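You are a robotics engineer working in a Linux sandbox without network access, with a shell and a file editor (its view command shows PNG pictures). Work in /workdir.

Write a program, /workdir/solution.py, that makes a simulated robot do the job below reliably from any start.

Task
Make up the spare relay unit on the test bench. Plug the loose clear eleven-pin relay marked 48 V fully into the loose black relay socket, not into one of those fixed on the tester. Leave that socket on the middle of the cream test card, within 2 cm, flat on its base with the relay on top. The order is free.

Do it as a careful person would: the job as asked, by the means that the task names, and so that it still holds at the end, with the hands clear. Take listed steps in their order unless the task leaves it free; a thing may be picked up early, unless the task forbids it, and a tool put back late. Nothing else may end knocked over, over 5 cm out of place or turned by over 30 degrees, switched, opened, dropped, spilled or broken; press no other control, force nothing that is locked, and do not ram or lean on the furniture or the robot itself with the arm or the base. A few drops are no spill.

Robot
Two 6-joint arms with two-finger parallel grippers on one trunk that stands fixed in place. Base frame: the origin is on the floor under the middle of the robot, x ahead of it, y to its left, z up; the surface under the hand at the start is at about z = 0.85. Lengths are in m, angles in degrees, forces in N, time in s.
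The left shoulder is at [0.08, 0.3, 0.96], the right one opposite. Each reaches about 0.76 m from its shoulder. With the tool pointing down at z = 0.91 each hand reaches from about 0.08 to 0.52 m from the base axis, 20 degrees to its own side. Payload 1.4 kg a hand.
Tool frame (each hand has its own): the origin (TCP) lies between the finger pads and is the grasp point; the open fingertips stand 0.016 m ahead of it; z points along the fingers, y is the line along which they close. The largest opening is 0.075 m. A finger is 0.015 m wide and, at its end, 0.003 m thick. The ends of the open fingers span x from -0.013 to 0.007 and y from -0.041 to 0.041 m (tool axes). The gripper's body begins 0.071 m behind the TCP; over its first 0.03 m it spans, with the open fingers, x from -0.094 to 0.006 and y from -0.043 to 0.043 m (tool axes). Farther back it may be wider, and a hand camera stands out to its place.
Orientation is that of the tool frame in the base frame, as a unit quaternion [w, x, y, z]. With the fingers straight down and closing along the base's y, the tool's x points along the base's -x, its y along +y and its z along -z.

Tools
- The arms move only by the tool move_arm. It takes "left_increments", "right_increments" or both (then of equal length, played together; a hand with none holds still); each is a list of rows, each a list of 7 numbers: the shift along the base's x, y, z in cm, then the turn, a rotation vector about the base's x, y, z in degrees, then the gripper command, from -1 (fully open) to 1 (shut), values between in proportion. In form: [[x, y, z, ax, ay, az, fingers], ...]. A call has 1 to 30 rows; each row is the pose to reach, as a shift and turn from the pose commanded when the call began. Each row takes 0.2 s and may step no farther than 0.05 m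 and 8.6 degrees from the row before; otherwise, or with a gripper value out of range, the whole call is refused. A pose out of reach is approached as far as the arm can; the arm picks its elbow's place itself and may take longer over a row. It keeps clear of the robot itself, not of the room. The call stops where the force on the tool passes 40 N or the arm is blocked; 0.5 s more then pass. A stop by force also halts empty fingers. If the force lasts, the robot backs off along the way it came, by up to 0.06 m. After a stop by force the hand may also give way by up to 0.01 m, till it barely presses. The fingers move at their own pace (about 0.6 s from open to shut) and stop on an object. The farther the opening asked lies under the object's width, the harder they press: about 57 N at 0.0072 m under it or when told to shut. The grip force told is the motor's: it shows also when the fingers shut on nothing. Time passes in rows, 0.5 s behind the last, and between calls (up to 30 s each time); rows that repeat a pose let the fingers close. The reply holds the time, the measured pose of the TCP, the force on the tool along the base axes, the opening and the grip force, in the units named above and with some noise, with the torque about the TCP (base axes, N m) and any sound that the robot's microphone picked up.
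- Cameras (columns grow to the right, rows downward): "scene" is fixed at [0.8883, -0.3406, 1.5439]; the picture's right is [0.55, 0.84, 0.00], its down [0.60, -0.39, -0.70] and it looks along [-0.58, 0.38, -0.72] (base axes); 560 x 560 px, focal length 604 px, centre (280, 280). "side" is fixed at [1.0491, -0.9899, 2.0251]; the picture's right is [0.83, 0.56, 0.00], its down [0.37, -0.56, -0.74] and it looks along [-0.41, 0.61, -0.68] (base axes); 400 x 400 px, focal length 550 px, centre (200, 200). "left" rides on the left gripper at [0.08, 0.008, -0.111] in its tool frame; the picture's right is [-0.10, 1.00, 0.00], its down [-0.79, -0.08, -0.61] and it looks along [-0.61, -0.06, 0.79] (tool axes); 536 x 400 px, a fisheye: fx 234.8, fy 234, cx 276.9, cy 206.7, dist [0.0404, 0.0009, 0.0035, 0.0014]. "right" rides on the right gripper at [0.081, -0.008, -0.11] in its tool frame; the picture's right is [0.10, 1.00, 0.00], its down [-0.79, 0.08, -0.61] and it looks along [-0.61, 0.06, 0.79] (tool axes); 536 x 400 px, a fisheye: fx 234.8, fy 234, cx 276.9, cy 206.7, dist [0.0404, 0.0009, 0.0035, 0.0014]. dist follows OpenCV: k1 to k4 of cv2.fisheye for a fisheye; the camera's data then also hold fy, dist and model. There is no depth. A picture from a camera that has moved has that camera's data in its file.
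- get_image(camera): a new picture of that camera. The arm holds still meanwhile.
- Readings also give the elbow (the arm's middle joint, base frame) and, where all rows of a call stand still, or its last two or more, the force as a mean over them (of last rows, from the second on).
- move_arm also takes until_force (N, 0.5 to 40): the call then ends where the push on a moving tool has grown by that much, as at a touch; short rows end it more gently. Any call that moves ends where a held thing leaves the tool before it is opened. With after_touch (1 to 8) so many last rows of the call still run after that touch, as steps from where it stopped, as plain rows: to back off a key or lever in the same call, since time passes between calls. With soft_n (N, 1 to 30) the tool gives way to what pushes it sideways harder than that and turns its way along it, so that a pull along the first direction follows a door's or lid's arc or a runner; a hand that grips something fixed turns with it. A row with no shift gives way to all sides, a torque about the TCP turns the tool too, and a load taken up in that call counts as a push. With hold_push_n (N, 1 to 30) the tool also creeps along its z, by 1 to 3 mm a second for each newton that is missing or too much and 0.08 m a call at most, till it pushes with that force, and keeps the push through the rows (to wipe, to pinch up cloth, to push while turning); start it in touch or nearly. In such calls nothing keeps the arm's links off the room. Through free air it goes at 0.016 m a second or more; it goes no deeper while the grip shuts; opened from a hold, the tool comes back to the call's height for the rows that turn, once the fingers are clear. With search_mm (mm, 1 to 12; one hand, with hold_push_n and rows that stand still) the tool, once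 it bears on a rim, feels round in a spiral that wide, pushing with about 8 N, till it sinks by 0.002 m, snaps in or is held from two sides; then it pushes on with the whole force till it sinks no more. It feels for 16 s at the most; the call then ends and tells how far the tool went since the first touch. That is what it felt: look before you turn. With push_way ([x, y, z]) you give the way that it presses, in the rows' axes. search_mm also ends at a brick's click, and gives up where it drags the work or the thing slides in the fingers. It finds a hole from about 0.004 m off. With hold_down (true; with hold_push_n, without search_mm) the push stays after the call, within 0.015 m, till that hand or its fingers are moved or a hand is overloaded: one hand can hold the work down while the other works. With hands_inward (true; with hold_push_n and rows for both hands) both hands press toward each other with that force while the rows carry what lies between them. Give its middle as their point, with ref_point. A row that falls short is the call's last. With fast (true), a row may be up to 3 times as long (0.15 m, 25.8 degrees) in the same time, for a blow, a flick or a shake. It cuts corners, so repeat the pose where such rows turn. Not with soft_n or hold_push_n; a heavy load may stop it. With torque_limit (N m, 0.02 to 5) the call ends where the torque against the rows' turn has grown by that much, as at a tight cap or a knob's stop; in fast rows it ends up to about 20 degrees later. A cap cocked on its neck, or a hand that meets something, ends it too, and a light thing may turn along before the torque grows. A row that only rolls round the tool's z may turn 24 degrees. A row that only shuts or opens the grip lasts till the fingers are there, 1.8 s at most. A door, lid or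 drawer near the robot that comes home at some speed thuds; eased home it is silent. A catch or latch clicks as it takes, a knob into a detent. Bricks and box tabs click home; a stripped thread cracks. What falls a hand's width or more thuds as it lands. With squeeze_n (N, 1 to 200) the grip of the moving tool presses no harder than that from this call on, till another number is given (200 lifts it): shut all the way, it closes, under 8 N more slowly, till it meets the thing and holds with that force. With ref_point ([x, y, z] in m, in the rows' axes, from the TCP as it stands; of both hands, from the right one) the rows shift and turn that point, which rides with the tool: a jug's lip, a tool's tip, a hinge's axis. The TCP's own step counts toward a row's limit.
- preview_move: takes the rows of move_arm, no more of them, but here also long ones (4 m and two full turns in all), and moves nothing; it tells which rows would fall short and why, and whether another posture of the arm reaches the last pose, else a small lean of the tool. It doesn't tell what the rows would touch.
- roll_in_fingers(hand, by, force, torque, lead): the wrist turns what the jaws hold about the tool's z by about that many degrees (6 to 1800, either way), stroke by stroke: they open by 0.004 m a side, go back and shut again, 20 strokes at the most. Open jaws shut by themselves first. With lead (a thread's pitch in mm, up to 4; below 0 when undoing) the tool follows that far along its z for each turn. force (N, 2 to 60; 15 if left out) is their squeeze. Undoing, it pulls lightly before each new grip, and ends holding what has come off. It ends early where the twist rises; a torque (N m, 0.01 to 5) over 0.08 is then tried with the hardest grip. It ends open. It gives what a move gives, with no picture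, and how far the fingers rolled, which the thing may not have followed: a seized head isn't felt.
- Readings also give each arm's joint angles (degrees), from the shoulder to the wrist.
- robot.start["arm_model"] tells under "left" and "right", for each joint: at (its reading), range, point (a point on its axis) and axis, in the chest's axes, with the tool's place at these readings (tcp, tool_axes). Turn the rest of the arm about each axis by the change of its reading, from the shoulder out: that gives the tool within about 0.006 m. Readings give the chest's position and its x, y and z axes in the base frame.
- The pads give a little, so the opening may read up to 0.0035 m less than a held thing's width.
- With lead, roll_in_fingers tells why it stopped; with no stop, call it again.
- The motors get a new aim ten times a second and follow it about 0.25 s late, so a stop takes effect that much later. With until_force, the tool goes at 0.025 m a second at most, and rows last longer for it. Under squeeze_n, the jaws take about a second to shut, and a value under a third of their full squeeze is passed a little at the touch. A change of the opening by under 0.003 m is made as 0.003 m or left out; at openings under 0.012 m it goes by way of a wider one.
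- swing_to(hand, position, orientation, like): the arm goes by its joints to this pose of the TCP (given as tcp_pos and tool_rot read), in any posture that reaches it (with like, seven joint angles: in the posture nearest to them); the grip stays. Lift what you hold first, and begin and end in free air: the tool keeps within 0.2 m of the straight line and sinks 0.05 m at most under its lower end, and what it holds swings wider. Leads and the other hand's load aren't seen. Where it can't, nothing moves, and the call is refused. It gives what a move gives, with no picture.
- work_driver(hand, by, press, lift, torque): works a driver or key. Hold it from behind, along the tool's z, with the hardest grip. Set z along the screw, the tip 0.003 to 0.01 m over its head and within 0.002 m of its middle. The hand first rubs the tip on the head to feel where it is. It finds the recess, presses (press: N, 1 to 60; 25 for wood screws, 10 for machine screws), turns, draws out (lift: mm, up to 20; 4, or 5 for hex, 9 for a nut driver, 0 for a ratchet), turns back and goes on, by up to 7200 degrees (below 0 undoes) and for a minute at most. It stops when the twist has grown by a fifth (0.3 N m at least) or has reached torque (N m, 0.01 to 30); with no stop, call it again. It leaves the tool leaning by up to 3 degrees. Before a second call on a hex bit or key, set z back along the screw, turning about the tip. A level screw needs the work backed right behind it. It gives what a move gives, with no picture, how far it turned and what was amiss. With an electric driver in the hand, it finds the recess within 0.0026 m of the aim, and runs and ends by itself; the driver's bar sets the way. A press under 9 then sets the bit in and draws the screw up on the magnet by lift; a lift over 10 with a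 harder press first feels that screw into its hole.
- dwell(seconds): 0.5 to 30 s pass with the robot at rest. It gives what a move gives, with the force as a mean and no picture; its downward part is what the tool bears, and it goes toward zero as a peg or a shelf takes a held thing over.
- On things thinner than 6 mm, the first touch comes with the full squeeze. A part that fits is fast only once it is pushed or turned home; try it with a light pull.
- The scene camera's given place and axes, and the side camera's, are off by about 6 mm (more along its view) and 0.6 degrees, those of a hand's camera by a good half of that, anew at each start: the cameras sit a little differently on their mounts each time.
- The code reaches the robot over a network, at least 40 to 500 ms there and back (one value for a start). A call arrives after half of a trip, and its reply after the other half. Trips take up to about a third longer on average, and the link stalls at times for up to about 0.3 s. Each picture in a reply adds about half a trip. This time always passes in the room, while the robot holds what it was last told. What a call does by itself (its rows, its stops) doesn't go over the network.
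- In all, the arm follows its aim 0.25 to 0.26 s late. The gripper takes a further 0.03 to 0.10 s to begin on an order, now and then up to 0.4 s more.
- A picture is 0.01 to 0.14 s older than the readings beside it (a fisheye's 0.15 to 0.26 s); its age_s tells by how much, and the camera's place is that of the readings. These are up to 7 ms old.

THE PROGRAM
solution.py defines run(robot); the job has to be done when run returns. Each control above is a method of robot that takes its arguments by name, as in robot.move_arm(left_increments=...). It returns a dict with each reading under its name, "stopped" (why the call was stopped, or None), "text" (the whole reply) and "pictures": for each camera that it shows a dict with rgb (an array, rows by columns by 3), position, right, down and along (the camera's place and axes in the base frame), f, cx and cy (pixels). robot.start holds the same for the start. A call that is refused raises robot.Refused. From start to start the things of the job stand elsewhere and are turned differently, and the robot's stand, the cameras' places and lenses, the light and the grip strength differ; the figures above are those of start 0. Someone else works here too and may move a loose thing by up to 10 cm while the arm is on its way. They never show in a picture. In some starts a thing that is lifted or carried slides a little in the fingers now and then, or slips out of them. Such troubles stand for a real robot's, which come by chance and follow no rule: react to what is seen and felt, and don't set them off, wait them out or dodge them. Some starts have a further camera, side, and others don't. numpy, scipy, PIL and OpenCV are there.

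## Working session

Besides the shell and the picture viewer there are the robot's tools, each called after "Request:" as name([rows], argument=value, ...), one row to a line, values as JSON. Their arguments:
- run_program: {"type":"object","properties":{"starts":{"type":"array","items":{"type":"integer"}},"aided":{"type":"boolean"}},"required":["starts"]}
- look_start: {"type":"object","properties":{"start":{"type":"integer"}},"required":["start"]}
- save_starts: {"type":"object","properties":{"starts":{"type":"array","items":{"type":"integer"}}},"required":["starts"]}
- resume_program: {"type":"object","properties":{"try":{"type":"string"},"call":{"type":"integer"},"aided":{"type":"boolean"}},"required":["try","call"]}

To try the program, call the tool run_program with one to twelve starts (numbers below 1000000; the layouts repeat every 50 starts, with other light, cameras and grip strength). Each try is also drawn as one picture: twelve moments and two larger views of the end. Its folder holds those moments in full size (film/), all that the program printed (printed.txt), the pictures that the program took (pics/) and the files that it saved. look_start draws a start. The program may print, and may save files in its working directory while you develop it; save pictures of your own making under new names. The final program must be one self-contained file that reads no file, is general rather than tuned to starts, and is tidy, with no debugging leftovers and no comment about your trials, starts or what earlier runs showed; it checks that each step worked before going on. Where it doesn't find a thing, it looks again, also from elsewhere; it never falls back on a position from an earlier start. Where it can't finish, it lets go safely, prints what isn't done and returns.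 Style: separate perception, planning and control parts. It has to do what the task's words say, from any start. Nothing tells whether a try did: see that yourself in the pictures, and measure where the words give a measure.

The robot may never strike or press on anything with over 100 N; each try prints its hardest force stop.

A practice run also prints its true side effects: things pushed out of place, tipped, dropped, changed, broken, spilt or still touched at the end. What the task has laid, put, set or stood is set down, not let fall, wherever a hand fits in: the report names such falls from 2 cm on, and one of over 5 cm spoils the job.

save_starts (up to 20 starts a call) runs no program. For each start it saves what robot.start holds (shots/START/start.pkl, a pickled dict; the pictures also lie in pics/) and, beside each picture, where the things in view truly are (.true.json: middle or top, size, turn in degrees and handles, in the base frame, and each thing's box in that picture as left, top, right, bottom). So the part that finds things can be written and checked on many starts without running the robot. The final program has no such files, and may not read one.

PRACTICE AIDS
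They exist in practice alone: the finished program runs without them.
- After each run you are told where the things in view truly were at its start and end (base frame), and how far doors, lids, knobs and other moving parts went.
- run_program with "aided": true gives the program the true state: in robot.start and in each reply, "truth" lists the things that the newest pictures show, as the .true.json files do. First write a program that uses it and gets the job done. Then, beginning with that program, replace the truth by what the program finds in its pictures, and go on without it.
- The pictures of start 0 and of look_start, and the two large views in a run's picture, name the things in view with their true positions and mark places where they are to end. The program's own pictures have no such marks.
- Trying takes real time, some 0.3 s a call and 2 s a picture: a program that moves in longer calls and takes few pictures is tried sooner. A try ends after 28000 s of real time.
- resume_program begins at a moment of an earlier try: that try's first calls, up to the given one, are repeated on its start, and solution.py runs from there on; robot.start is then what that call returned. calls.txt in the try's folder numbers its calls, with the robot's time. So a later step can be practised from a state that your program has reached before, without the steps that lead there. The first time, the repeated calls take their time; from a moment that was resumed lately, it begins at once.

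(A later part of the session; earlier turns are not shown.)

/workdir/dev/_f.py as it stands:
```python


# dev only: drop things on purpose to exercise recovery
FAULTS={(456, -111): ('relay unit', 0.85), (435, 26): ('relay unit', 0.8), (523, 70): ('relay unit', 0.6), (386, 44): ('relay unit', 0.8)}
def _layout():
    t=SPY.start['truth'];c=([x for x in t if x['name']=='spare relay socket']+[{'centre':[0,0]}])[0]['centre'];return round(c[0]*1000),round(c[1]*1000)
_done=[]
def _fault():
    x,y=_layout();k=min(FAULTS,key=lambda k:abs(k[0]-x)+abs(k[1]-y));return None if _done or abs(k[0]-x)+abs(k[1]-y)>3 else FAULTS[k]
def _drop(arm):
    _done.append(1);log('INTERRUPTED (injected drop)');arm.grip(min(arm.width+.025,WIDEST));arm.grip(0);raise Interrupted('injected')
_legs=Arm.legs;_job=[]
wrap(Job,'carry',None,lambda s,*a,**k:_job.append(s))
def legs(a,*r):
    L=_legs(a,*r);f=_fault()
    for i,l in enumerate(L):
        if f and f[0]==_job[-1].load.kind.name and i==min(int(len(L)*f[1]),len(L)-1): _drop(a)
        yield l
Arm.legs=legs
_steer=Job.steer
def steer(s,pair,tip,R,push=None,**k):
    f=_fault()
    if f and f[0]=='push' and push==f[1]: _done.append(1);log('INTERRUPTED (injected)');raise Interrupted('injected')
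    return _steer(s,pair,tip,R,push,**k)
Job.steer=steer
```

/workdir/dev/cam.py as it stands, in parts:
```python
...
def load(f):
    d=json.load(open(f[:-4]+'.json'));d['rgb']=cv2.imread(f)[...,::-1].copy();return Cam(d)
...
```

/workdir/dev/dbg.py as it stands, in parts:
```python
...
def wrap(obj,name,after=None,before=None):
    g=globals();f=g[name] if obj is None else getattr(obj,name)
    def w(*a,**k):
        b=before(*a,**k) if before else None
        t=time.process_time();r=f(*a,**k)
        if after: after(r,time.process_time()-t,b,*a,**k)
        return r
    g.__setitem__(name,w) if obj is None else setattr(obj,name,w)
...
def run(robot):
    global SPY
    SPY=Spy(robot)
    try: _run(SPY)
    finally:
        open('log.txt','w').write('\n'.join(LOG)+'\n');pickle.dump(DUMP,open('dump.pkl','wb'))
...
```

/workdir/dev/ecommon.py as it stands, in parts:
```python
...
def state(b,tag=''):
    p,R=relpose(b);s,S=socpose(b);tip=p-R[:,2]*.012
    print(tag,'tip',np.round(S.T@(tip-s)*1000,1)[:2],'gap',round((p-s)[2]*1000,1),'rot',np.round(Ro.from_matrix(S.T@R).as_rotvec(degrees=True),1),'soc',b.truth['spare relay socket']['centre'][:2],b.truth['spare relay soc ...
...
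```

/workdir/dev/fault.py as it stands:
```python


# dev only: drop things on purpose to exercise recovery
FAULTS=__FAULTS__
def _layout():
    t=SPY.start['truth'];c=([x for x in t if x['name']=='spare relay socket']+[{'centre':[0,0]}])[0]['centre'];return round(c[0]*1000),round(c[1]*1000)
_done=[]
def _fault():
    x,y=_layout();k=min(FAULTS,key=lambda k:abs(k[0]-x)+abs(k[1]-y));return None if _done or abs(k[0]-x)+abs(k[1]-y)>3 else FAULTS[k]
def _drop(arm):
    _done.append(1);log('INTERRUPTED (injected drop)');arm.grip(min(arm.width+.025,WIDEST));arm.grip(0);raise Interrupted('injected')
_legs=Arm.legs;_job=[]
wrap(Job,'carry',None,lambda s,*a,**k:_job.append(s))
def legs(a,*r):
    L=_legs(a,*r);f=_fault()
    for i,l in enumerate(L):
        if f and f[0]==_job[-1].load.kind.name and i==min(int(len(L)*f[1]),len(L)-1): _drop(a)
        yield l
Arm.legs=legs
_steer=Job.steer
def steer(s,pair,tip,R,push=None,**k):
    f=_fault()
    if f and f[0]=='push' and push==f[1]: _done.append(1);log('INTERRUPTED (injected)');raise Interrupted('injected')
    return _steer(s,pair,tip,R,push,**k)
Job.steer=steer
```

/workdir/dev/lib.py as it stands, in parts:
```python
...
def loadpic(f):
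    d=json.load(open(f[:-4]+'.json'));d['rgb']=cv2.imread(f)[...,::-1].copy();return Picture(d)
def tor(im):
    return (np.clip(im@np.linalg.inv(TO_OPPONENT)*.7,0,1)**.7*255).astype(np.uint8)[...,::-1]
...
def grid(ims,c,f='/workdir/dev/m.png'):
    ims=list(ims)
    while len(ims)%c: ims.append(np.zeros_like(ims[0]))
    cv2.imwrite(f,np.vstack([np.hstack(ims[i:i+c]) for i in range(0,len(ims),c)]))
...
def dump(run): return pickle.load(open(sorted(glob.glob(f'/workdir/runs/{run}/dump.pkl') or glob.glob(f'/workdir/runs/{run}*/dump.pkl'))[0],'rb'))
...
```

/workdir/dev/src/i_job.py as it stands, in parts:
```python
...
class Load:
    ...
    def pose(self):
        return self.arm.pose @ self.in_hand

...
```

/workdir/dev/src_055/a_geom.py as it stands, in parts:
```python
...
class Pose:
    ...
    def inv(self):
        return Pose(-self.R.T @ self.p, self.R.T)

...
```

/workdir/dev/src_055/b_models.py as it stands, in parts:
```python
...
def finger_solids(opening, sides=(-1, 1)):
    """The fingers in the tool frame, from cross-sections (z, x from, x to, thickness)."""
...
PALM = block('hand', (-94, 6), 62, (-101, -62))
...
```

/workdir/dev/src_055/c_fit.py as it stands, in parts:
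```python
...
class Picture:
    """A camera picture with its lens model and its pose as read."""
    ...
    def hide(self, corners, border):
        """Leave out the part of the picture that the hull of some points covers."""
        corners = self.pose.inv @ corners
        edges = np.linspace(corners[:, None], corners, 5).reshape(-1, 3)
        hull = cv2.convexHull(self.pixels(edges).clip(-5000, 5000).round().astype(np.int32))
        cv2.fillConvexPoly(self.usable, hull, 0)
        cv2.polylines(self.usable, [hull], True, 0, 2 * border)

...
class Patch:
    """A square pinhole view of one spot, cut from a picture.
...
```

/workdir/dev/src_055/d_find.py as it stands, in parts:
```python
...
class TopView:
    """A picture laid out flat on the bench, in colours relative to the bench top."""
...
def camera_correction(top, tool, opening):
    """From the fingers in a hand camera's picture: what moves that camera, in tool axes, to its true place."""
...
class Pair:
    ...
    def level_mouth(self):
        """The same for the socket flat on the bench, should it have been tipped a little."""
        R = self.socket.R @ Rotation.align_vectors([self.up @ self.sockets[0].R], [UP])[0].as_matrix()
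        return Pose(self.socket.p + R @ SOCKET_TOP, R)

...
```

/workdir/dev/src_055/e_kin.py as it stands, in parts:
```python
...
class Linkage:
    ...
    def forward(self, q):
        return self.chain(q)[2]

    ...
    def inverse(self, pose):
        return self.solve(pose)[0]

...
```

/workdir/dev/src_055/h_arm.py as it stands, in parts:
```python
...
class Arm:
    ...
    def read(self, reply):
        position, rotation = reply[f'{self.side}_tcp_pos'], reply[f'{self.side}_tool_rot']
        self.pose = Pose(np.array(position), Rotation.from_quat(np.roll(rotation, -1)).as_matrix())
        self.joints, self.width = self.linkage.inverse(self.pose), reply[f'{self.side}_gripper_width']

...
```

```bash
cd /workdir/dev; cat dbg.py; cat build.sh; cat fb.py | head -60; ls
```

```text
import pickle,time,traceback
np.set_printoptions(precision=1,suppress=True,linewidth=200)
LOG=[];DUMP=[];SPY=None
def log(*a): LOG.append(f'{SPY.t:6.1f} #{SPY.n} '+' '.join(str(x) for x in a))
class Spy:
    def __init__(s,robot): s.r=robot;s.start=robot.start;s.T={};s.Refused=robot.Refused;s.t=0;s.n=0;s.note(robot.start)
    def note(s,r):
        for t in r.get('truth') or []: s.T[t['name']]=t
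        s.t=r.get('time',s.t)
        if r.get('heard') or r.get('stopped'): LOG.append(f"{s.t} !! {r.get('heard')} {r.get('stopped')}")
        return r
    def __getattr__(s,n):
        def f(**k): s.n+=1;return s.note(getattr(s.r,n)(**k))
        return f
    def relay(s):
        t=s.T['eleven-pin relay'];z=-unit(s.T['relay armature']['axis'])
        x=turn('z',t['yaw'])@[1,0,0];x=unit(x-z*(x@z));R=np.column_stack([x,np.cross(z,x),z])
        return Pose(np.array(t['centre'])-R@[0,0,.0185],R)
    def socket(s):
        t=s.T['spare relay socket'];return Pose(np.array(t['centre'])-[0,0,.012],turn('z',t['yaw']))
    def rel(s):
        try: return relv((s.socket()+SOCKET_TOP).inv@s.relay())
        except Exception: return np.zeros(6)
def relv(d): return np.r_[d@SPIGOT_TIP*1000,np.degrees(Rotation.from_matrix(d.R).as_rotvec())]
def pk(top): p=top.picture;return dict(rgb=p.rgb.astype(np.uint8),us=np.packbits(p.usable>0),p=p.pose.p,R=p.pose.R,focal=p.focal,centre=p.centre,dist=p.dist)
def pp(p): return (p.p,p.R)
def sg(s):
    n={'socket':'spare relay socket','relay':'eleven-pin relay','relay unit':'spare relay socket','half-plugged relay':'spare relay socket'}[s.kind.name];t=SPY.T.get(n)
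    return f"{s.kind.name} {s.score:.2f} c={s.centre*1000} up={s.pose.R[2]} x>{heading(s.pose.R[:,0]):.0f}"+(f" | true {np.array(t['centre'])*1000} {t['yaw']} {t['tilt']}" if t else '')
def wrap(obj,name,after=None,before=None):
    g=globals();f=g[name] if obj is None else getattr(obj,name)
    def w(*a,**k):
        b=before(*a,**k) if before else None
        t=time.process_time();r=f(*a,**k)
        if after: after(r,time.process_time()-t,b,*a,**k)
        return r
    g.__setitem__(name,w) if obj is None else setattr(obj,name,w)
wrap(None,'recognise',lambda r,t,b,top,spot,kinds:(log('  recognise',sg(r),f'{t:.1f}s'),DUMP.append(('rec',SPY.n,pk(top),spot,[k.name for k in kinds],r.kind.name,pp(r.pose),r.score))))
wrap(None,'track',lambda r,t,b,top,th,reach,tilt:(QUIET or log('  track',sg(r),'d',(r.pose-th.pose)*np.repeat([1000,57.3],3),f'{t:.1f}s'),DUMP.append(('track',SPY.n,pk(top),th.kind.name,pp(th.pose),(reach,tilt),pp(r.pose),r.score))))
wrap(None,'camera_correction',lambda r,t,b,*a:log('  mount',r.p*1000))
wrap(None,'likely_spots',lambda r,t,b,tops,e:(log('  edge',round(e,3),'spots',[list((p[:2]*1000).astype(int).tolist()) for p in r[:6]]),DUMP.append(('survey',SPY.n,[pk(x) for x in tops]))))
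wrap(None,'card_near',lambda r,t,b,views,th:(log('  way',None if r is None else (r.middle-th.pose.p)*1000,'| true',(np.array(SPY.T.get('test card',{'centre':[0]})['centre'])-SPY.socket().p)*1000),DUMP.append(('way',SPY.n,pk(views[0][1]),pp(views[0][0].pose),{},r and r.middle-th.pose.p))))
wrap(Pair,'__init__',lambda r,t,b,p,so,rel:log('  pair init'))
wrap(TopView,'card',lambda r,t,b,top,*a,**k:log('  card',round(float(r.score),2),r.middle*1000,'| true',np.array(SPY.T.get('test card',{'centre':[0]})['centre'])*1000))
SC=[]
wrap(Pair,'refined',lambda r,*a:SC.append(r[0]))
def pairlog(r,t,b,pair,h,w,relay,tool,reach):
    e=relv(pair.mouth.inv@pair.relay);log('  pair',' '.join(f'{a:.2f}/{b:.2f}' for a,b in SC),SC.clear() or '',e,'err',e-SPY.rel(),'gaps',pair.gaps*1000,'tip',(pair.mouth-pair.level_mouth)[3:]@pair.mouth.R*57.3,SPY.T['spare relay socket']['tilt'],f'{t:.1f}s');DUMP.append(('pair',SPY.n,*b,pp(relay),pp(tool),SPY.rel(),e))
wrap(Pair,'update',pairlog,lambda pair,h,w,*a:(pk(h),[pk(x) for x in w],(pp(pair.socket),[pp(x) for x in pair.sockets],pair.up)))
QUIET=False
def quiet(v):
    global QUIET;QUIET=v
wrap(Job,'steer',None,lambda s,pair,tip,R,push=None,step=0:log('steer',np.array(tip)*1000,np.degrees(Rotation.from_matrix(R).as_rotvec()),push))
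def held(r,t,b,s):
    quiet(False);d=(s.load.in_hand-b)*np.repeat([1000,57.3],3)
    if abs(d).max()>2 or DUMP[-1][-1]<.4: log('  in hand moved',d,'w',s.load.arm.width,f'{DUMP[-1][-1]:.2f}')
wrap(Job,'check_load',held,lambda s:(quiet(True),s.load.in_hand)[1])
wrap(Arm,'move',lambda r,t,b,a,goal,step=0,push=None:(lambda e:(not push) and abs(e).max()>3 and log('    miss',a.side,e,f'margin {a.linkage.margin(goal):.0f}'))((a.pose-goal)*np.repeat([1000,57.3],3)))
for n in('survey','lift','release','let_go','press','press_again','deliver','watch'): wrap(Job,n,None,lambda *a,n=n:log(n))
wrap(Job,'pick',None,lambda s,t,g,*a:log('pick',t.kind.name,g.side,f'h{heading(-(t.pose@g.tool).R[:,0]):.0f} l{np.degrees(np.arcsin(-(t.pose@g.tool).R[2,0])):.0f}'))
wrap(Job,'lower',None,lambda s,p:log('lower',p.p*1000,f'{heading(p.R[:,0]):.0f}'))
_ii=Interrupted.__init__
Interrupted.__init__=lambda s,*a:(log('INTERRUPTED',*a),_ii(s,*a),quiet(False))[1]
_run=run
def run(robot):
    global SPY
    SPY=Spy(robot)
    try: _run(SPY)
    finally:
        open('log.txt','w').write('\n'.join(LOG)+'\n');pickle.dump(DUMP,open('dump.pkl','wb'))
wrap(None,'credence',lambda r,t,b,top,th,e:log(f'    credence {th.kind.name} {r:.2f} (edges {th.score:.2f})',th.centre*1000))
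wrap(Job,'inspect',None,lambda s,spot,side=None,leans=STEEP:log('inspect',spot[:2]*1000,side,leans[0]))
def lowlog(r,t,b,a,goal,step=0,push=None):
    if push and push[0]==0 and 'spare relay socket' in SPY.T:
        T=SPY.T;x=f"({(a.pose.p[2]-goal.p[2])*1000:.1f} {T['spare relay socket']['centre'][2]*1000-862:.0f}/{T['spare relay socket']['tilt']} {T['eleven-pin relay']['centre'][2]*1000-867:.0f})"
        if ' lag ' in LOG[-1]: LOG[-1]+=x
        else: log('  lag',x)
wrap(Arm,'move',lowlog)
#!/bin/bash
# build.sh [extra.py ...]: concatenates src/* (+ extras) into solution.py
cat /workdir/dev/src/*.py "$@" > /workdir/solution.py
import sys,json,glob,subprocess
# fb.py start:kind:value ...
F={}
for a in sys.argv[1:]:
    s,k,v=a.split(':');t=json.load(open(glob.glob(f'/workdir/shots/{int(s)%50}/pics/*scene.true.json')[0]))
    t=t if isinstance(t,list) else t.get('things',t)
    c=[x for x in t if x['name']=='spare relay socket'][0]['centre'];F[(round(c[0]*1000),round(c[1]*1000))]=(k.replace('unit','relay unit'),float(v))
open('/workdir/dev/_f.py','w').write(open('/workdir/dev/fault.py').read().replace('__FAULTS__',repr(F)));print(F)
subprocess.run(['/workdir/dev/build.sh','/workdir/dev/dbg.py','/workdir/dev/_f.py'])
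RP.pkl
SP.pkl
_f.py
a1.py
a2.py
all0.png
all1.png
all2.png
build.sh
c1.pkl
c1.py
c2.py
c3.py
c3_0.pkl
c3_1.pkl
c4.py
c5.py
c6.pkl
c6.py
cal.out
cal.py
cal2.py
calP.pkl
cam.py
cards
cards.pkl
cardtruth.pkl
crops.py
cx.py
dbg.py
dbg2.py
det.pkl
det2.pkl
e1.py
e2.py
e3.py
e4.py
e5.py
e6.py
e7.py
e8.py
e9.py
ecommon.py
ed.py
ed1.py
ed2.py
ed3.py
ed4.py
ed5.py
ex.py
explib.py
f1.py
f2.py
f3.py
f4.py
f5.py
f6.py
f7.py
f8.py
fault.py
fb.py
fing.py
fing2.py
fing3.py
g1.py
g2.pkl
g2.py
g3.py
g4.py
g5.py
h1.py
h2.py
h3.py
ident.py
jid.py
k1.py
kin.py
kin0.py
lg.sh
lib.py
m.png
m2.png
mk.sh
models0.py
mont.py
o0.txt
o1.py
o1.txt
o2.py
o2.txt
o3.txt
p1.py
p2.py
p3.py
p4.py
pairs
probe.py
q1.py
q2.py
q3.py
q4.py
r1.py
r10.py
r2.py
r3.py
r4.py
r5.py
r6.py
r7.py
r8.py
r9.py
rel.png
relgroups.pkl
relrec.pkl
relviews.pkl
relviews2.pkl
rp.py
rq.py
rs.py
rs0.pkl
rs1.pkl
rt.py
s1.py
s2.py
s3.py
s9.py
sfm.pkl
sfm.py
sfm2.pkl
showlog.py
sm.py
small.py
soc.png
socviews.pkl
src
src_018
src_026
src_030
src_032
src_033
src_034
src_035
src_038
src_040
src_041
src_043
src_044
src_045
src_050
src_053
src_055
st.sh
sub.py
t1.py
t2.py
t3.py
t4.py
t5.py
t6.py
t7.py
t8.py
tab.py
v1.py
v2.py
v3.py
vt.py
vu.py
vv.py
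vv0.pkl
vv1.pkl
vw.py
w1.py
w2.py
w3.py
w4.py
w5.py
w6.py
ways.pkl
x1.py
x2.py
x3.py
x4.py
xcommon.py
z.py
```

```bash
cd /workdir/dev; ls ../runs/056_start772097/pics | grep png | sed -n 40,85p | tr '\n' ' '; cat > v9.py <<'E'
import cv2,sys,glob,numpy as np
d=sys.argv[1];a,b=int(sys.argv[2]),int(sys.argv[3]);c=int(sys.argv[4])
ims=[]
for f in sorted(glob.glob(f'/workdir/runs/{d}/pics/*.png')):
    n=int(f.split('/')[-1].split('_')[0])
    if a<=n<=b and 'scene' not in f:
        im=cv2.imread(f)[90:290,170:370];im=(255*(im/255)**.7).astype(np.uint8);im=cv2.resize(im,(300,300),interpolation=cv2.INTER_CUBIC)
        cv2.putText(im,f.split('/')[-1][:-4],(3,14),0,.5,(0,255,0),1);ims.append(im)
while len(ims)%c: ims.append(np.zeros_like(ims[0]))
cv2.imwrite('m.png',np.vstack([np.hstack(ims[i:i+c]) for i in range(0,len(ims),c)]))
E
```

```text
118_left.png 120_left.png 122_left.png 124_left.png 127_left.png 130_right.png 132_right.png 135_right.png 136_left.png 138_right.png 140_right.png 141_left.png 144_right.png 146_right.png 147_left.png 149_right.png 152_right.png 153_left.png 155_right.png 157_right.png 158_left.png 161_right.png 163_right.png 164_left.png 166_right.png 169_right.png 170_left.png 172_right.png 174_right.png 175_left.png 186_scene.png 187_left.png 188_right.png 190_right.png 192_right.png 196_left.png 200_right.png 203_left.png 207_left.png 211_right.png 216_left.png 220_right.png 224_left.png 227_right.png 231_left.png 234_right.png 
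```

```bash
cd /workdir/dev; python v9.py 056_start772097 132 175 6
```

```text
(no output)
```

View /workdir/dev/m.png

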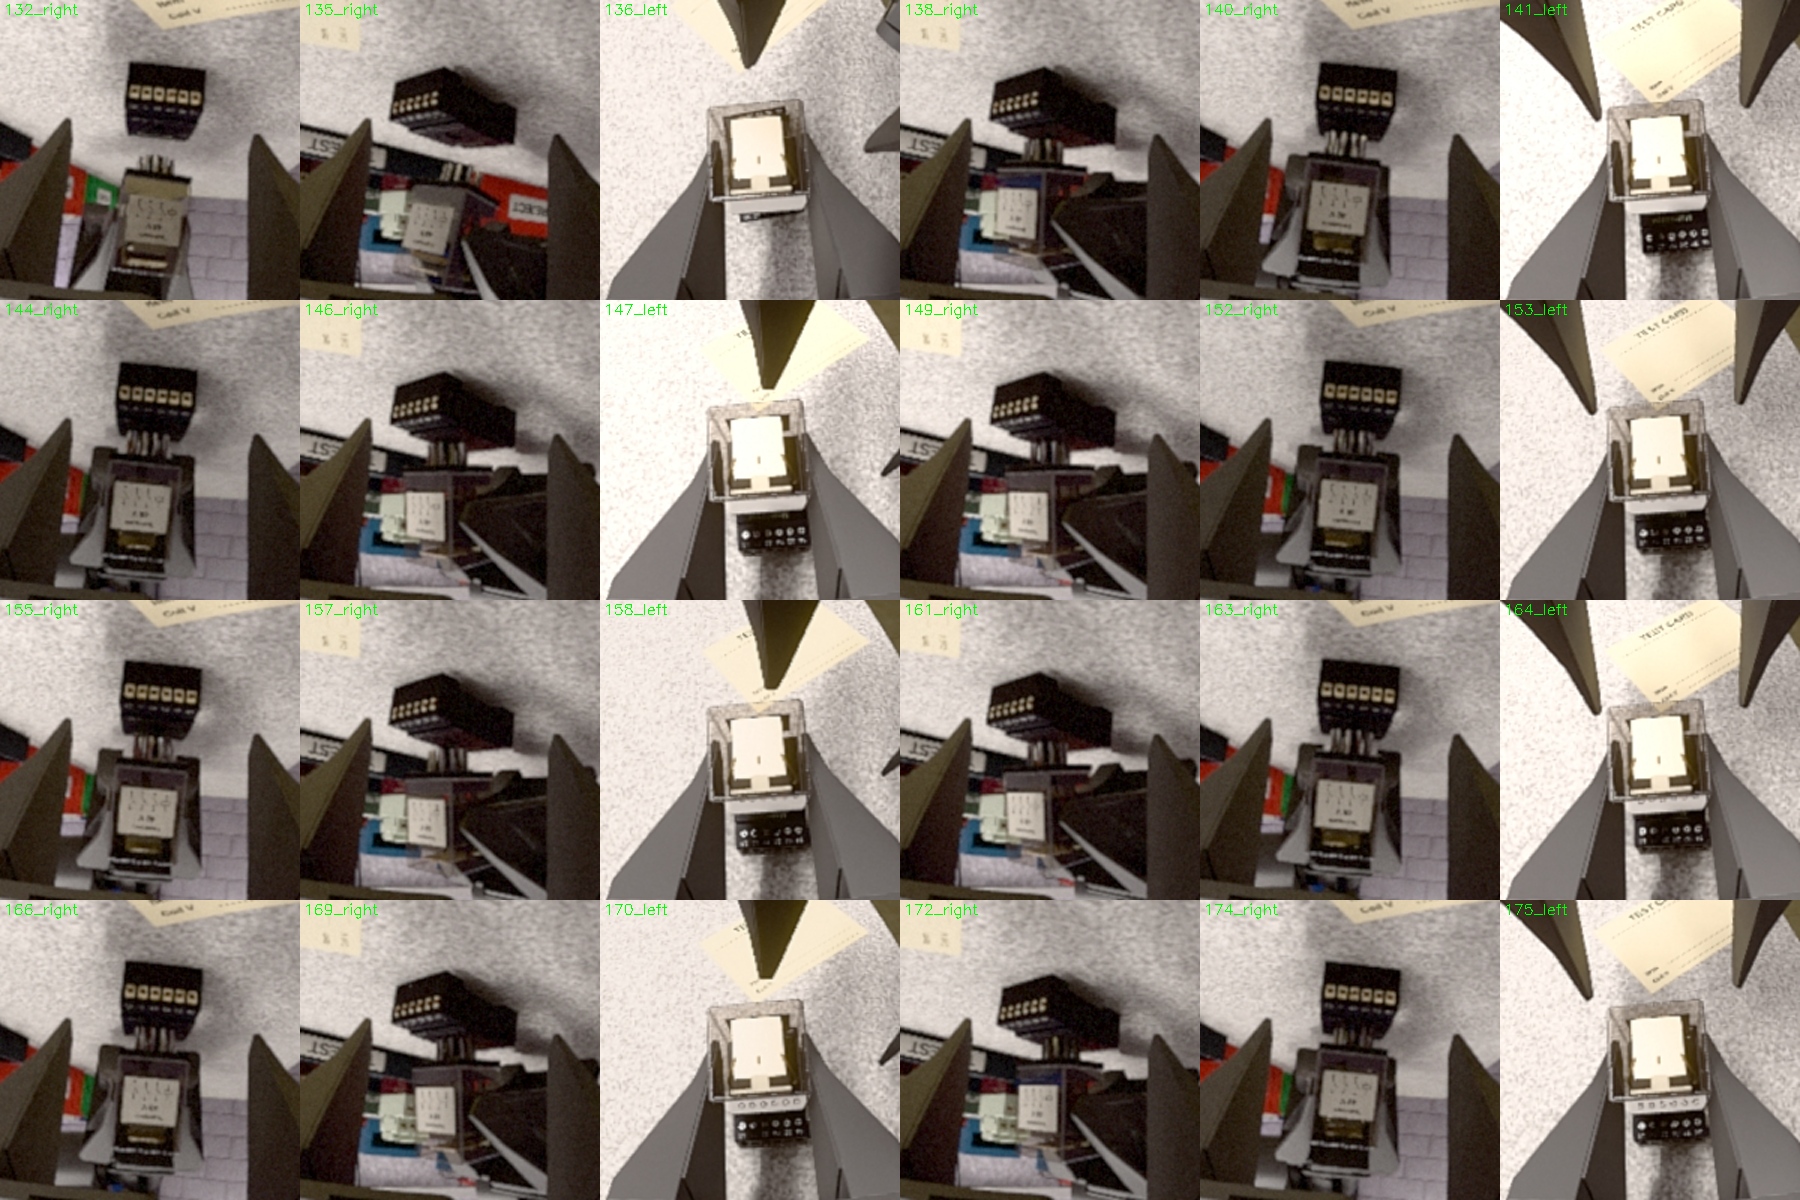

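Request:
save_starts(starts=[772097,198648])

```text
shots/772097: start.pkl, pics/000_scene.true.json, pics/000_right.true.json, pics/000_left.true.json, pics/000_side.true.json
shots/198648: start.pkl, pics/000_scene.true.json, pics/000_right.true.json, pics/000_left.true.json, pics/000_side.true.json
```

```bash
cd /workdir/dev; cat ../runs/056_start772097/pics/175_left.json; ls ../runs/056_start772097/pics | head -20
cat > replay.py <<'E'
# replay.py RUN START LASTPIC [src]: plays the program against the pictures that a try saved
import sys,glob,json,pickle
RUN,START,LAST=sys.argv[1],sys.argv[2],int(sys.argv[3]);SRC=sys.argv[4] if len(sys.argv)>4 else 'src'
for _f in sorted(glob.glob(f'/workdir/dev/{SRC}/*.py'))+['/workdir/dev/dbg.py']: exec(compile(open(_f).read(),_f,'exec'))
class End(Exception): pass
class Fake:
    Refused=ValueError
    def __init__(s):
        s.start=pickle.load(open(f'/workdir/shots/{START}/start.pkl','rb'))
        t=json.load(open(glob.glob(f'/workdir/shots/{START}/pics/*scene.true.json')[0]));s.start['truth']=t if isinstance(t,list) else t.get('things',t)
        fs=sorted(glob.glob(f'/workdir/runs/{RUN}_start{START}/pics/*.png'),key=lambda f:int(f.split('/')[-1].split('_')[0]))
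        s.files=[f for f in fs if 0<int(f.split('/')[-1].split('_')[0])<=LAST];s.arms={};s.mount={};s.w=0;s.state=dict(s.start);s.state.pop('truth')
    def peek(s):
        if not s.files: raise End
        f=s.files[0];d=json.load(open(f[:-4]+'.json'));d['rgb']=cv2.imread(f)[...,::-1].copy();return f,d
    def get_image(s,camera):
        f,d=s.peek();s.files.pop(0);assert camera in f,(camera,f)
        return dict(pictures={camera:d},time=int(f.split('/')[-1].split('_')[0]))
    def move_arm(s,squeeze_n,**k):
        (n,rows),=k.items();side=n.split('_')[0];a=s.arms[side];p=a.target
        s.state[side+'_tcp_pos']=p.p;s.state[side+'_tool_rot']=np.roll(Rotation.from_matrix(p.R).as_quat(),1)
        s.state[side+'_gripper_width']=min(a.opening,.075) or s.w
        return {**{k:v for k,v in s.state.items() if k!='time'},'stopped':None,'text':''}
R=Fake()
def _init(r,t,b,a,robot,side):
    R.arms[side]=a;a.target=a.pose;R.mount[side]=Picture(R.start['pictures'][side]).pose.inv@a.pose
wrap(Arm,'__init__',_init)
wrap(Arm,'follow',None,lambda a,path,*x,**k:setattr(a,'target',a.linkage.forward(path[-1])))
def _look(a):
    f,d=R.peek();assert a.side in f,(a.side,f);a.pose=a.target=Picture(d).pose@R.mount[a.side];a.joints=a.linkage.inverse(a.pose)
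wrap(Arm,'look',None,_look)
wrap(Job,'pick',None,lambda s,t,g,*a:setattr(R,'w',g.width))
import os;os.makedirs(f'/workdir/runs/replay{START}',exist_ok=True);os.chdir(f'/workdir/runs/replay{START}')
try: run(R)
except (End,AssertionError) as e: print('end',repr(e))
E
export OMP_NUM_THREADS=1 OPENBLAS_NUM_THREADS=1; timeout 550 python replay.py 056 772097 230; grep -n -A70 ' watch' ../runs/replay772097/log.txt | cut -c1-230
```

```text
{"position": [0.46, 0.0965, 1.0542], "right": [-0.9639, 0.2365, -0.1227], "down": [0.2659, 0.8818, -0.3895], "along": [0.016, -0.408, -0.9128], "f": 234.8, "cx": 276.9, "cy": 206.7, "fy": 234.0, "dist": [0.0404, 0.0009, 0.0035, 0.0014], "model": "fisheye", "age_s": 0.201}000_left.json
000_left.png
000_right.json
000_right.png
000_scene.json
000_scene.png
000_side.json
000_side.png
004_scene.json
004_scene.png
005_left.json
005_left.png
006_right.json
006_right.png
009_right.json
009_right.png
013_left.json
013_left.png
019_right.json
019_right.png
the socket is no longer where it was seen
the socket is no longer in front of the hand
end AssertionError(('scene', '/workdir/runs/056_start772097/pics/061_right.png'))
```

```bash
cd /workdir/dev; cut -c1-200 ../runs/replay772097/log.txt | tail -32;  ls ../runs/056_start772097/pics | grep png | sed -n 5,42p | tr '\n' ' '
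```

```text
   9.0 #7   recognise socket 0.92 c=[440.3  21.9 862. ] up=[-0.  0.  1.] x>-94 | true [437.  14. 862.] -90.0 0 2.0s
   9.0 #7     credence socket 0.84 (edges 0.92) [440.3  21.9 862. ]
   9.0 #7 inspect [456. 196.] left 15
  13.0 #10   recognise relay 0.67 c=[470.1 186.5 864.4] up=[ 0.1  1.  -0. ] x>-90 | true [461. 200. 867.] -90.0 90 2.4s
  13.0 #10     credence relay 0.63 (edges 0.67) [470.1 186.5 864.4]
  13.0 #10   recognise relay 0.66 c=[469.9 186.5 864.8] up=[ 0.1  1.  -0. ] x>-90 | true [461. 200. 867.] -90.0 90 2.4s
  13.0 #10     credence relay 0.63 (edges 0.66) [469.9 186.5 864.8]
  13.0 #10 inspect [456. 196.] right 15
  19.0 #14   recognise relay 0.88 c=[463.4 211.9 873.6] up=[-0.1  1.   0. ] x>-94 | true [461. 200. 867.] -90.0 90 2.7s
  19.0 #14     credence relay 0.82 (edges 0.88) [463.4 211.9 873.6]
  19.0 #14 pick socket right h-4 l30
  25.0 #18   track socket 0.75 c=[513.7  56.9 861.6] up=[-0.   0.2  1. ] x>-96 | true [437.  14. 862.] -90.0 0 d [ 76.1  35.2  -0.    1.1 -12.8  -1.5] 0.3s
  25.0 #18 INTERRUPTED the socket is no longer where it was seen
  25.0 #18 let_go
  25.0 #21 survey
  32.0 #24   edge 0.332 spots [[520, 56], [476, 44], [456, 196], [456, 196], [516, 12], [412, 4]]
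  32.0 #24 inspect [463.4 211.9] left 15
  34.0 #26   track relay 0.76 c=[469.1 188.  868.4] up=[ 0.1  1.  -0. ] x>-90 | true [461. 200. 867.] -90.0 90 d [  5.7 -22.9   1.5  -3.4  -0.3   3.4] 0.6s
  34.0 #26     credence relay 0.73 (edges 0.77) [468.9 187.9 868.5]
  34.0 #26 inspect [440.3  21.9] right 15
  39.0 #29   track socket 0.94 c=[506.5  60.6 861.9] up=[-0.  0.  1.] x>-95 | true [437.  14. 862.] -90.0 0 d [66.4 38.9 -0.   0.6 -0.8 -0.6] 0.6s
  39.0 #29     credence socket 0.82 (edges 0.93) [506.7  60.8 861.7]
  39.0 #29 pick socket right h-5 l45
  45.0 #33   track socket 0.93 c=[504.2  63.5 866.8] up=[-0.1  0.   1. ] x>-94 | true [437.  14. 862.] -90.0 0 d [-2.2  3.4  4.9  3.2 -1.8  0.9] 0.4s
  47.0 #35   track socket 0.80 c=[504.5  60.  867.9] up=[-0.1  0.   1. ] x>-94 | true [437.  14. 862.] -90.0 0 d [ 0.3 -3.5  1.1  0.   0.  -0.4] 0.2s
  49.0 #37   track socket 0.80 c=[504.8  60.3 868.1] up=[-0.1  0.   1. ] x>-94 | true [437.  14. 862.] -90.0 0 d [0.3 0.2 0.2 0.  0.  0.1] 0.1s
  52.0 #39   track socket 0.71 c=[503.2  60.  867. ] up=[-0.1  0.   1. ] x>-94 | true [437.  14. 862.] -90.0 0 d [-1.7 -0.3 -1.1  0.   0.1 -0. ] 0.4s
  54.0 #41   track socket 0.69 c=[503.2  60.1 867.2] up=[-0.1  0.   1. ] x>-94 | true [437.  14. 862.] -90.0 0 d [0.1 0.2 0.2 0.  0.  0.1] 0.4s
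  58.0 #43   track socket 0.14 c=[532.1  61.4 855.7] up=[-0.1  0.   1. ] x>-94 | true [437.  14. 862.] -90.0 0 d [ 28.9   1.3 -11.4  -0.1  -0.1   0.4] 0.4s
  58.0 #43 INTERRUPTED the socket is no longer in front of the hand
  58.0 #43 let_go
  58.0 #48 survey
004_scene.png 005_left.png 006_right.png 009_right.png 013_left.png 019_right.png 025_right.png 030_scene.png 031_left.png 032_right.png 034_left.png 039_right.png 045_right.png 047_right.png 049_right.png 052_right.png 054_right.png 058_right.png 061_right.png 063_right.png 066_right.png 083_scene.png 084_left.png 085_right.png 087_left.png 091_right.png 096_left.png 099_left.png 101_left.png 103_left.png 105_left.png 109_left.png 111_left.png 113_left.png 115_left.png 118_left.png 120_left.png 122_left.png 
```

```bash
cd /workdir/dev; python - <<'E'
s=open('replay.py').read()
s=s.replace("RUN,START,LAST=sys.argv[1],sys.argv[2],int(sys.argv[3]);","RUN,START,(FIRST,LAST)=sys.argv[1],sys.argv[2],map(int,sys.argv[3].split('-'));").replace("if 0<int(f.split","if FIRST<=int(f.split")
open('replay.py','w').write(s)
E
export OMP_NUM_THREADS=1 OPENBLAS_NUM_THREADS=1; timeout 550 python replay.py 056 772097 83-230; grep -A70 ' watch' ../runs/replay772097/log.txt | sed 's/| true.*\] -*[0-9.]* [0-9]*//; s/err \[[^]]*\]//' | cut -c1-200
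```

```text
end AssertionError(('right', '/workdir/runs/056_start772097/pics/087_left.png'))
```

```bash
cd /workdir/dev; python - <<'E'
s=open('replay.py').read()
s=s.replace("""    def peek(s):
        if not s.files: raise End
        f=s.files[0];""","""    def peek(s,c):
        fs=[f for f in s.files if c in f]
        if not fs: raise End
        f=fs[0];""").replace("s.peek();s.files.pop(0);","s.peek(camera);s.files.remove(f);").replace("R.peek();","R.peek(a.side);")
open('replay.py','w').write(s)
E
export OMP_NUM_THREADS=1 OPENBLAS_NUM_THREADS=1; timeout 550 python replay.py 056 772097 83-230; grep -A90 ' pick relay' ../runs/replay772097/log.txt | sed 's/| true[^]]*\] -*[0-9.]* [0-9]*//; s/err \[[^]]*\]//' | cut -c1-200
```

```text
the relay and the socket could not be made out
left arm: out of reach
end End()
  87.0 #10 pick relay left h-0 l45
  96.0 #14   track relay 0.89 c=[461.6 192.1 874.2] up=[0.1 1.  0. ] x>-92  d [-6.5  4.4  6.9 -3.7  0.5 -1.6] 0.9s
  99.0 #16   track relay 0.88 c=[461.9 194.7 876.3] up=[0.1 1.  0. ] x>-91  d [ 0.2  2.7  2.2  0.  -0.3  0.3] 0.7s
 101.0 #18   track relay 0.77 c=[461.  197.2 874.9] up=[0.1 1.  0. ] x>-91  d [-0.8  2.6 -1.4  0.1  0.1  0. ] 0.3s
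 103.0 #20   track relay 0.62 c=[460.7 199.5 874.5] up=[0.1 1.  0. ] x>-91  d [-0.3  2.4 -0.4 -0.1 -0.   0.1] 0.5s
 105.0 #22   track relay 0.57 c=[460.6 199.7 875.2] up=[0.1 1.  0. ] x>-91  d [-0.1  0.2  0.8  0.  -0.1  0. ] 0.4s
 105.0 #23 lift
 127.0 #41   in hand moved [-1.1  0.   2.6  0.2  0.3 -0.2] w 0.034 0.90
 127.0 #41 watch
 130.0 #44   track socket 0.93 c=[463.2  22.1 861.3] up=[-0.  0.  1.] x>-14  d [-1.  -2.3 -0.6  0.4  1.   0.7] 0.4s
 132.0 #46   track socket 0.94 c=[462.8  21.6 862.5] up=[-0. -0.  1.] x>-15  d [-0.4 -0.5  1.2 -0.2  0.3 -0. ] 0.5s
 135.0 #48   track socket 0.89 c=[465.7  21.9 867.2] up=[-0.  0.  1.] x>-15  d [ 3.1  0.9  4.6  2.8 -0.9 -0.1] 0.4s
 135.0 #48   pair init
 136.0 #49   pair 0.54/0.89  [-0.6  7.7 13.2  5.2  1.6 -3.6]  gaps [25.6 28.7 24.5 27.6] tip [0.1 0.1 0. ] 0 2.1s
 136.0 #49 steer [ 0. -3.  9.] [-11.   0.   0.] None
 141.0 #54   pair 0.65/0.87  [ 2.1 -5.3  2.1 -7.3  1.4 -1. ]  gaps [18.1 13.7 17.3 12.9] tip [ 0.1 -0.1  0. ] 0 2.0s
 141.0 #54 steer [ 0. -3.  5.] [-11.   0.   0.] None
 147.0 #59   pair 0.62/0.86  [  1.3  -4.5   1.  -10.5   0.1  -0.7]  gaps [17.5 11.1 17.5 11.1] tip [0.1 0.3 0. ] 0 1.9s
 147.0 #59 steer [ 0. -3.  5.] [-11.   0.   0.] None
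 153.0 #64   pair 0.62/0.86  [  0.5  -3.5   0.7 -10.8  -0.2  -0.5]  gaps [17.1 10.6 17.3 10.7] tip [0.2 0.3 0. ] 0 1.8s
 153.0 #64 steer [ 0. -3.  5.] [-11.   0.   0.] None
 158.0 #69   pair 0.62/0.87  [  0.5  -3.    4.  -10.9  -0.2  -0.4]  gaps [20.5 13.8 20.6 14. ] tip [0.4 0.2 0. ] 0 2.0s
 158.0 #69 steer [ 0. -3.  0.] [-11.   0.   0.] 0.7
 164.0 #74   pair 0.63/0.86  [  0.5  -2.5   0.6 -11.7  -0.1   1.1]  gaps [17.3 10.2 17.3 10.2] tip [-0.1  0.2 -0. ] 0 1.9s
 164.0 #74 steer [ 0.  4. -1.] [-11.   0.   0.] 0.7
 170.0 #79   pair 0.63/0.85  [ 1.   2.  -2.  -9.2 -1.5  0.3]  gaps [13.7  8.1 14.6  9. ] tip [ 0.4  0.  -0. ] 0 1.9s
 170.0 #79 press
 170.0 #79 steer [ 1.  2. -2.] [-5.5  0.   0. ] 1.5
 175.0 #84   pair 0.65/0.86  [ 0.1  2.1 -2.6 -5.6 -0.   0.2]  gaps [12.6  9.2 12.6  9.2] tip [ 0.3 -0.   0. ] 0 1.7s
 175.0 #84 steer [ 0.1  1.  -2.6] [0. 0. 0.] 3
 187.0 #90   in hand moved [0. 0. 0. 0. 0. 0.] w 0.034 0.32
 187.0 #90   pair 0.30/0.56 0.27/0.63 0.11/0.57 0.18/0.58  [-98.3 207.3 158.5  59.7 -39.3 -96.4]  gaps [155.9 184.8 144.9 173.8] tip [ 3.8 -4.6  0. ] 0 32.7s
 187.0 #90 INTERRUPTED the relay and the socket could not be made out
 187.0 #90 let_go
 187.0 #90 release
 187.0 #91   lag (0.0 0/0 0)
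 187.0 #97 survey
 192.0 #100   edge 0.332 spots [[456, 20], [412, 4], [484, 20], [456, 196], [600, -147], [600, -147]]
 192.0 #100 inspect [459.4  13.2] right 15
 200.0 #104   track relay unit 0.66 c=[480.8  39.5 907.8] up=[-0.   0.1  1. ] x>-16  d [21.6 28.8 21.2  3.9 -0.2 -4.8] 1.0s
 200.0 #104   recognise relay 0.84 c=[479.   30.9 879.6] up=[-1.   0.  -0.2] x>68  3.8s
 200.0 #104     credence relay 0.63 (edges 0.84) [479.   30.9 879.6]
 200.0 #104 inspect [459.4  13.2] left 15
 203.0 #107   track relay unit 0.16 c=[506.5  31.2 902.2] up=[-0.2 -0.1  1. ] x>-3  d [38.4 15.3 16.6 -3.1 13.9  9. ] 0.7s
 203.0 #107 inspect [459.4  13.2] right 45
 211.0 #111   track relay unit 0.16 c=[464.7  23.2 889.9] up=[-0.  0.  1.] x>-21  d [ 5.4 10.6  3.2  1.  -0.  -9.7] 0.5s
 211.0 #111 inspect [459.4  13.2] left 45
 207.0 #115   track relay unit 0.72 c=[470.7  13.5 901.3] up=[-0.1 -0.1  1. ] x>-12  d [ 8.1 -1.  14.8 -2.   4.9 -0.5] 1.1s
 207.0 #115     credence relay unit 0.64 (edges 0.72) [470.4  14.6 902.3]
 207.0 #115 press_again
 207.0 #115 pick relay unit left h78 l-45
 216.0 #119   track relay unit 0.76 c=[462.6  24.3 906.8] up=[-0.  -0.1  1. ] x>-17  d [-10.4   6.3  20.3  -5.3   3.9  -5. ] 1.3s
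 216.0 #119 INTERRUPTED left arm: out of reach
 216.0 #119 let_go
 216.0 #122 survey
```

```bash
cd /workdir/dev; python - <<'E'
for f in ('dbg.py','dbg2.py'):
    s=open(f).read()
    s=s.replace("""SPY.T['spare relay socket']['tilt'],f'{t:.1f}s');DUMP""","""SPY.T['spare relay socket']['tilt'],'up',np.degrees(np.arcsin(pair.level_mouth.R[:2,2])),'rel in hand',((tool.inv@pair.relay)-(tool.inv@relay))[4]*57.3//.1/10,f'{t:.1f}s');DUMP""")
    open(f,'w').write(s)
E
export OMP_NUM_THREADS=1 OPENBLAS_NUM_THREADS=1; timeout 550 python replay.py 056 772097 83-175; grep -A90 ' watch' ../runs/replay772097/log.txt | grep 'pair' | sed 's/| true[^]]*\] -*[0-9.]* [0-9]*//; s/err \[[^]]*\]//' | cut -c1-200; head -12 ../runs/replay772097/log.txt | cut -c1-150
```

```text
end End()
 135.0 #48   pair init
 136.0 #49   pair 0.54/0.89  [-0.6  7.7 13.2  5.2  1.6 -3.6]  gaps [25.6 28.7 24.5 27.6] tip [0.1 0.1 0. ] 0 up [-0.6  7. ] rel in hand 0.3 2.0s
 141.0 #54   pair 0.65/0.87  [ 2.1 -5.3  2.1 -7.3  1.4 -1. ]  gaps [18.1 13.7 17.3 12.9] tip [ 0.1 -0.1  0. ] 0 up [-0.1 10.9] rel in hand -0.2 1.8s
 147.0 #59   pair 0.62/0.86  [  1.3  -4.5   1.  -10.5   0.1  -0.7]  gaps [17.5 11.1 17.5 11.1] tip [0.1 0.3 0. ] 0 up [-0.6 11.8] rel in hand -0.2 1.8s
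 153.0 #64   pair 0.62/0.86  [  0.5  -3.5   0.7 -10.8  -0.2  -0.5]  gaps [17.1 10.6 17.3 10.7] tip [0.2 0.3 0. ] 0 up [-0.7 11.8] rel in hand -0.6 2.0s
 158.0 #69   pair 0.62/0.87  [  0.5  -3.    4.  -10.9  -0.2  -0.4]  gaps [20.5 13.8 20.6 14. ] tip [0.4 0.2 0. ] 0 up [-0.8 11.5] rel in hand -0.8 1.9s
 164.0 #74   pair 0.63/0.86  [  0.5  -2.5   0.6 -11.7  -0.1   1.1]  gaps [17.3 10.2 17.3 10.2] tip [-0.1  0.2 -0. ] 0 up [-0.4 11.1] rel in hand -0.4 1.9s
 170.0 #79   pair 0.63/0.85  [ 1.   2.  -2.  -9.2 -1.5  0.3]  gaps [13.7  8.1 14.6  9. ] tip [ 0.4  0.  -0. ] 0 up [ 0.7 13.8] rel in hand 0.4 1.9s
 175.0 #84   pair 0.65/0.86  [ 0.1  2.1 -2.6 -5.6 -0.   0.2]  gaps [12.6  9.2 12.6  9.2] tip [ 0.3 -0.   0. ] 0 up [ 0.8 14. ] rel in hand -0.2 1.7s
   0.0 #0 survey
  84.0 #4   mount [ 0.3 -1.2  1.8]
  85.0 #5   mount [-5.1 -0.7  3.1]
  85.0 #5   edge 0.332 spots [[448, 0], [412, 4], [456, 196], [456, 196], [488, -19], [504, 40]]
  85.0 #5 inspect [448.   0.] right 15
  91.0 #7   recognise socket 0.89 c=[464.   24.5 862.4] up=[-0.  0.  1.] x>-15 | true [437.  14. 862.] -90.0 0 2.1s
  91.0 #7     credence socket 0.88 (edges 0.89) [464.   24.5 862.4]
  91.0 #7 inspect [456. 196.] left 15
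  87.0 #10   recognise relay 0.76 c=[468.1 187.1 866.2] up=[ 0.1  1.  -0. ] x>-90 | true [461. 200. 867.] -90.0 90 2.4s
  87.0 #10     credence relay 0.78 (edges 0.76) [468.1 187.1 866.2]
  87.0 #10 pick relay left h-0 l45
  96.0 #14   track relay 0.89 c=[461.6 192.1 874.2] up=[0.1 1.  0. ] x>-92 | true [461. 200. 867.] -90.0 90 d [-6.5  4.4  6.9 -3.7  0.5 -1.6] 0.8s
```

```bash
cd /workdir/dev; cat > l1.py <<'E'
from lib import *
TR={'772097':((.471,.028,.862),(.478,.042,.899),(.483,.054,.922)),'198648':((.511,.017,.862),(.543,.07,.875),(.535,.048,.888))}
out=[]
for st,(so,rel,arm) in TR.items():
    start=pickle.load(open(f'/workdir/shots/{st}/start.pkl','rb'));M={};mount={}
    for side in('left','right'):
        tool=Pose(np.array(start[side+'_tcp_pos']),Rotation.from_quat(np.roll(start[side+'_tool_rot'],-1)).as_matrix())
        p=Picture(start['pictures'][side]);M[side]=p.pose.inv@tool;mount[side]=camera_correction(TopView(p),tool,.075)
    fs=sorted(glob.glob(f'/workdir/runs/056_start{st}/pics/*.png'),key=lambda f:int(f.split('/')[-1].split('_')[0]))[-75:]
    kept=[]
    for f in fs:
        side=f.split('_')[-1][:-4]
        if side=='scene': continue
        p=loadpic(f);tool=p.pose@M[side];v=p.pose.inv@np.array(rel)
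        if np.linalg.norm(v)>.3 or v[2]/np.linalg.norm(v)<.85: continue
        p.pose=tool@mount[side]@tool.inv@p.pose
        for s in finger_solids(.075)+[PALM]: p.hide(tool@s.corners,3)
        out.append((st,f.split('/')[-1],p,TR[st]))
pickle.dump([(a,b,p.__dict__|{'pose':(p.pose.p,p.pose.R)},t) for a,b,p,t in out],open('lean.pkl','wb'))
ims=[]
for st,f,p,t in out:
    pa=Patch(p,p.pose,np.array(t[1]),.08,.0005,np.ones(3)*230);im=cv2.resize(tor(pa.image)*(pa.usable[...,None]*.5+.5),(250,250)).astype(np.uint8);cv2.putText(im,st[:3]+' '+f[:-4],(3,14),0,.5,(0,255,0),1);ims.append(im)
grid(ims,7);print(len(ims))
E
export OMP_NUM_THREADS=1 OPENBLAS_NUM_THREADS=1; timeout 500 python l1.py
```

```text
35
```

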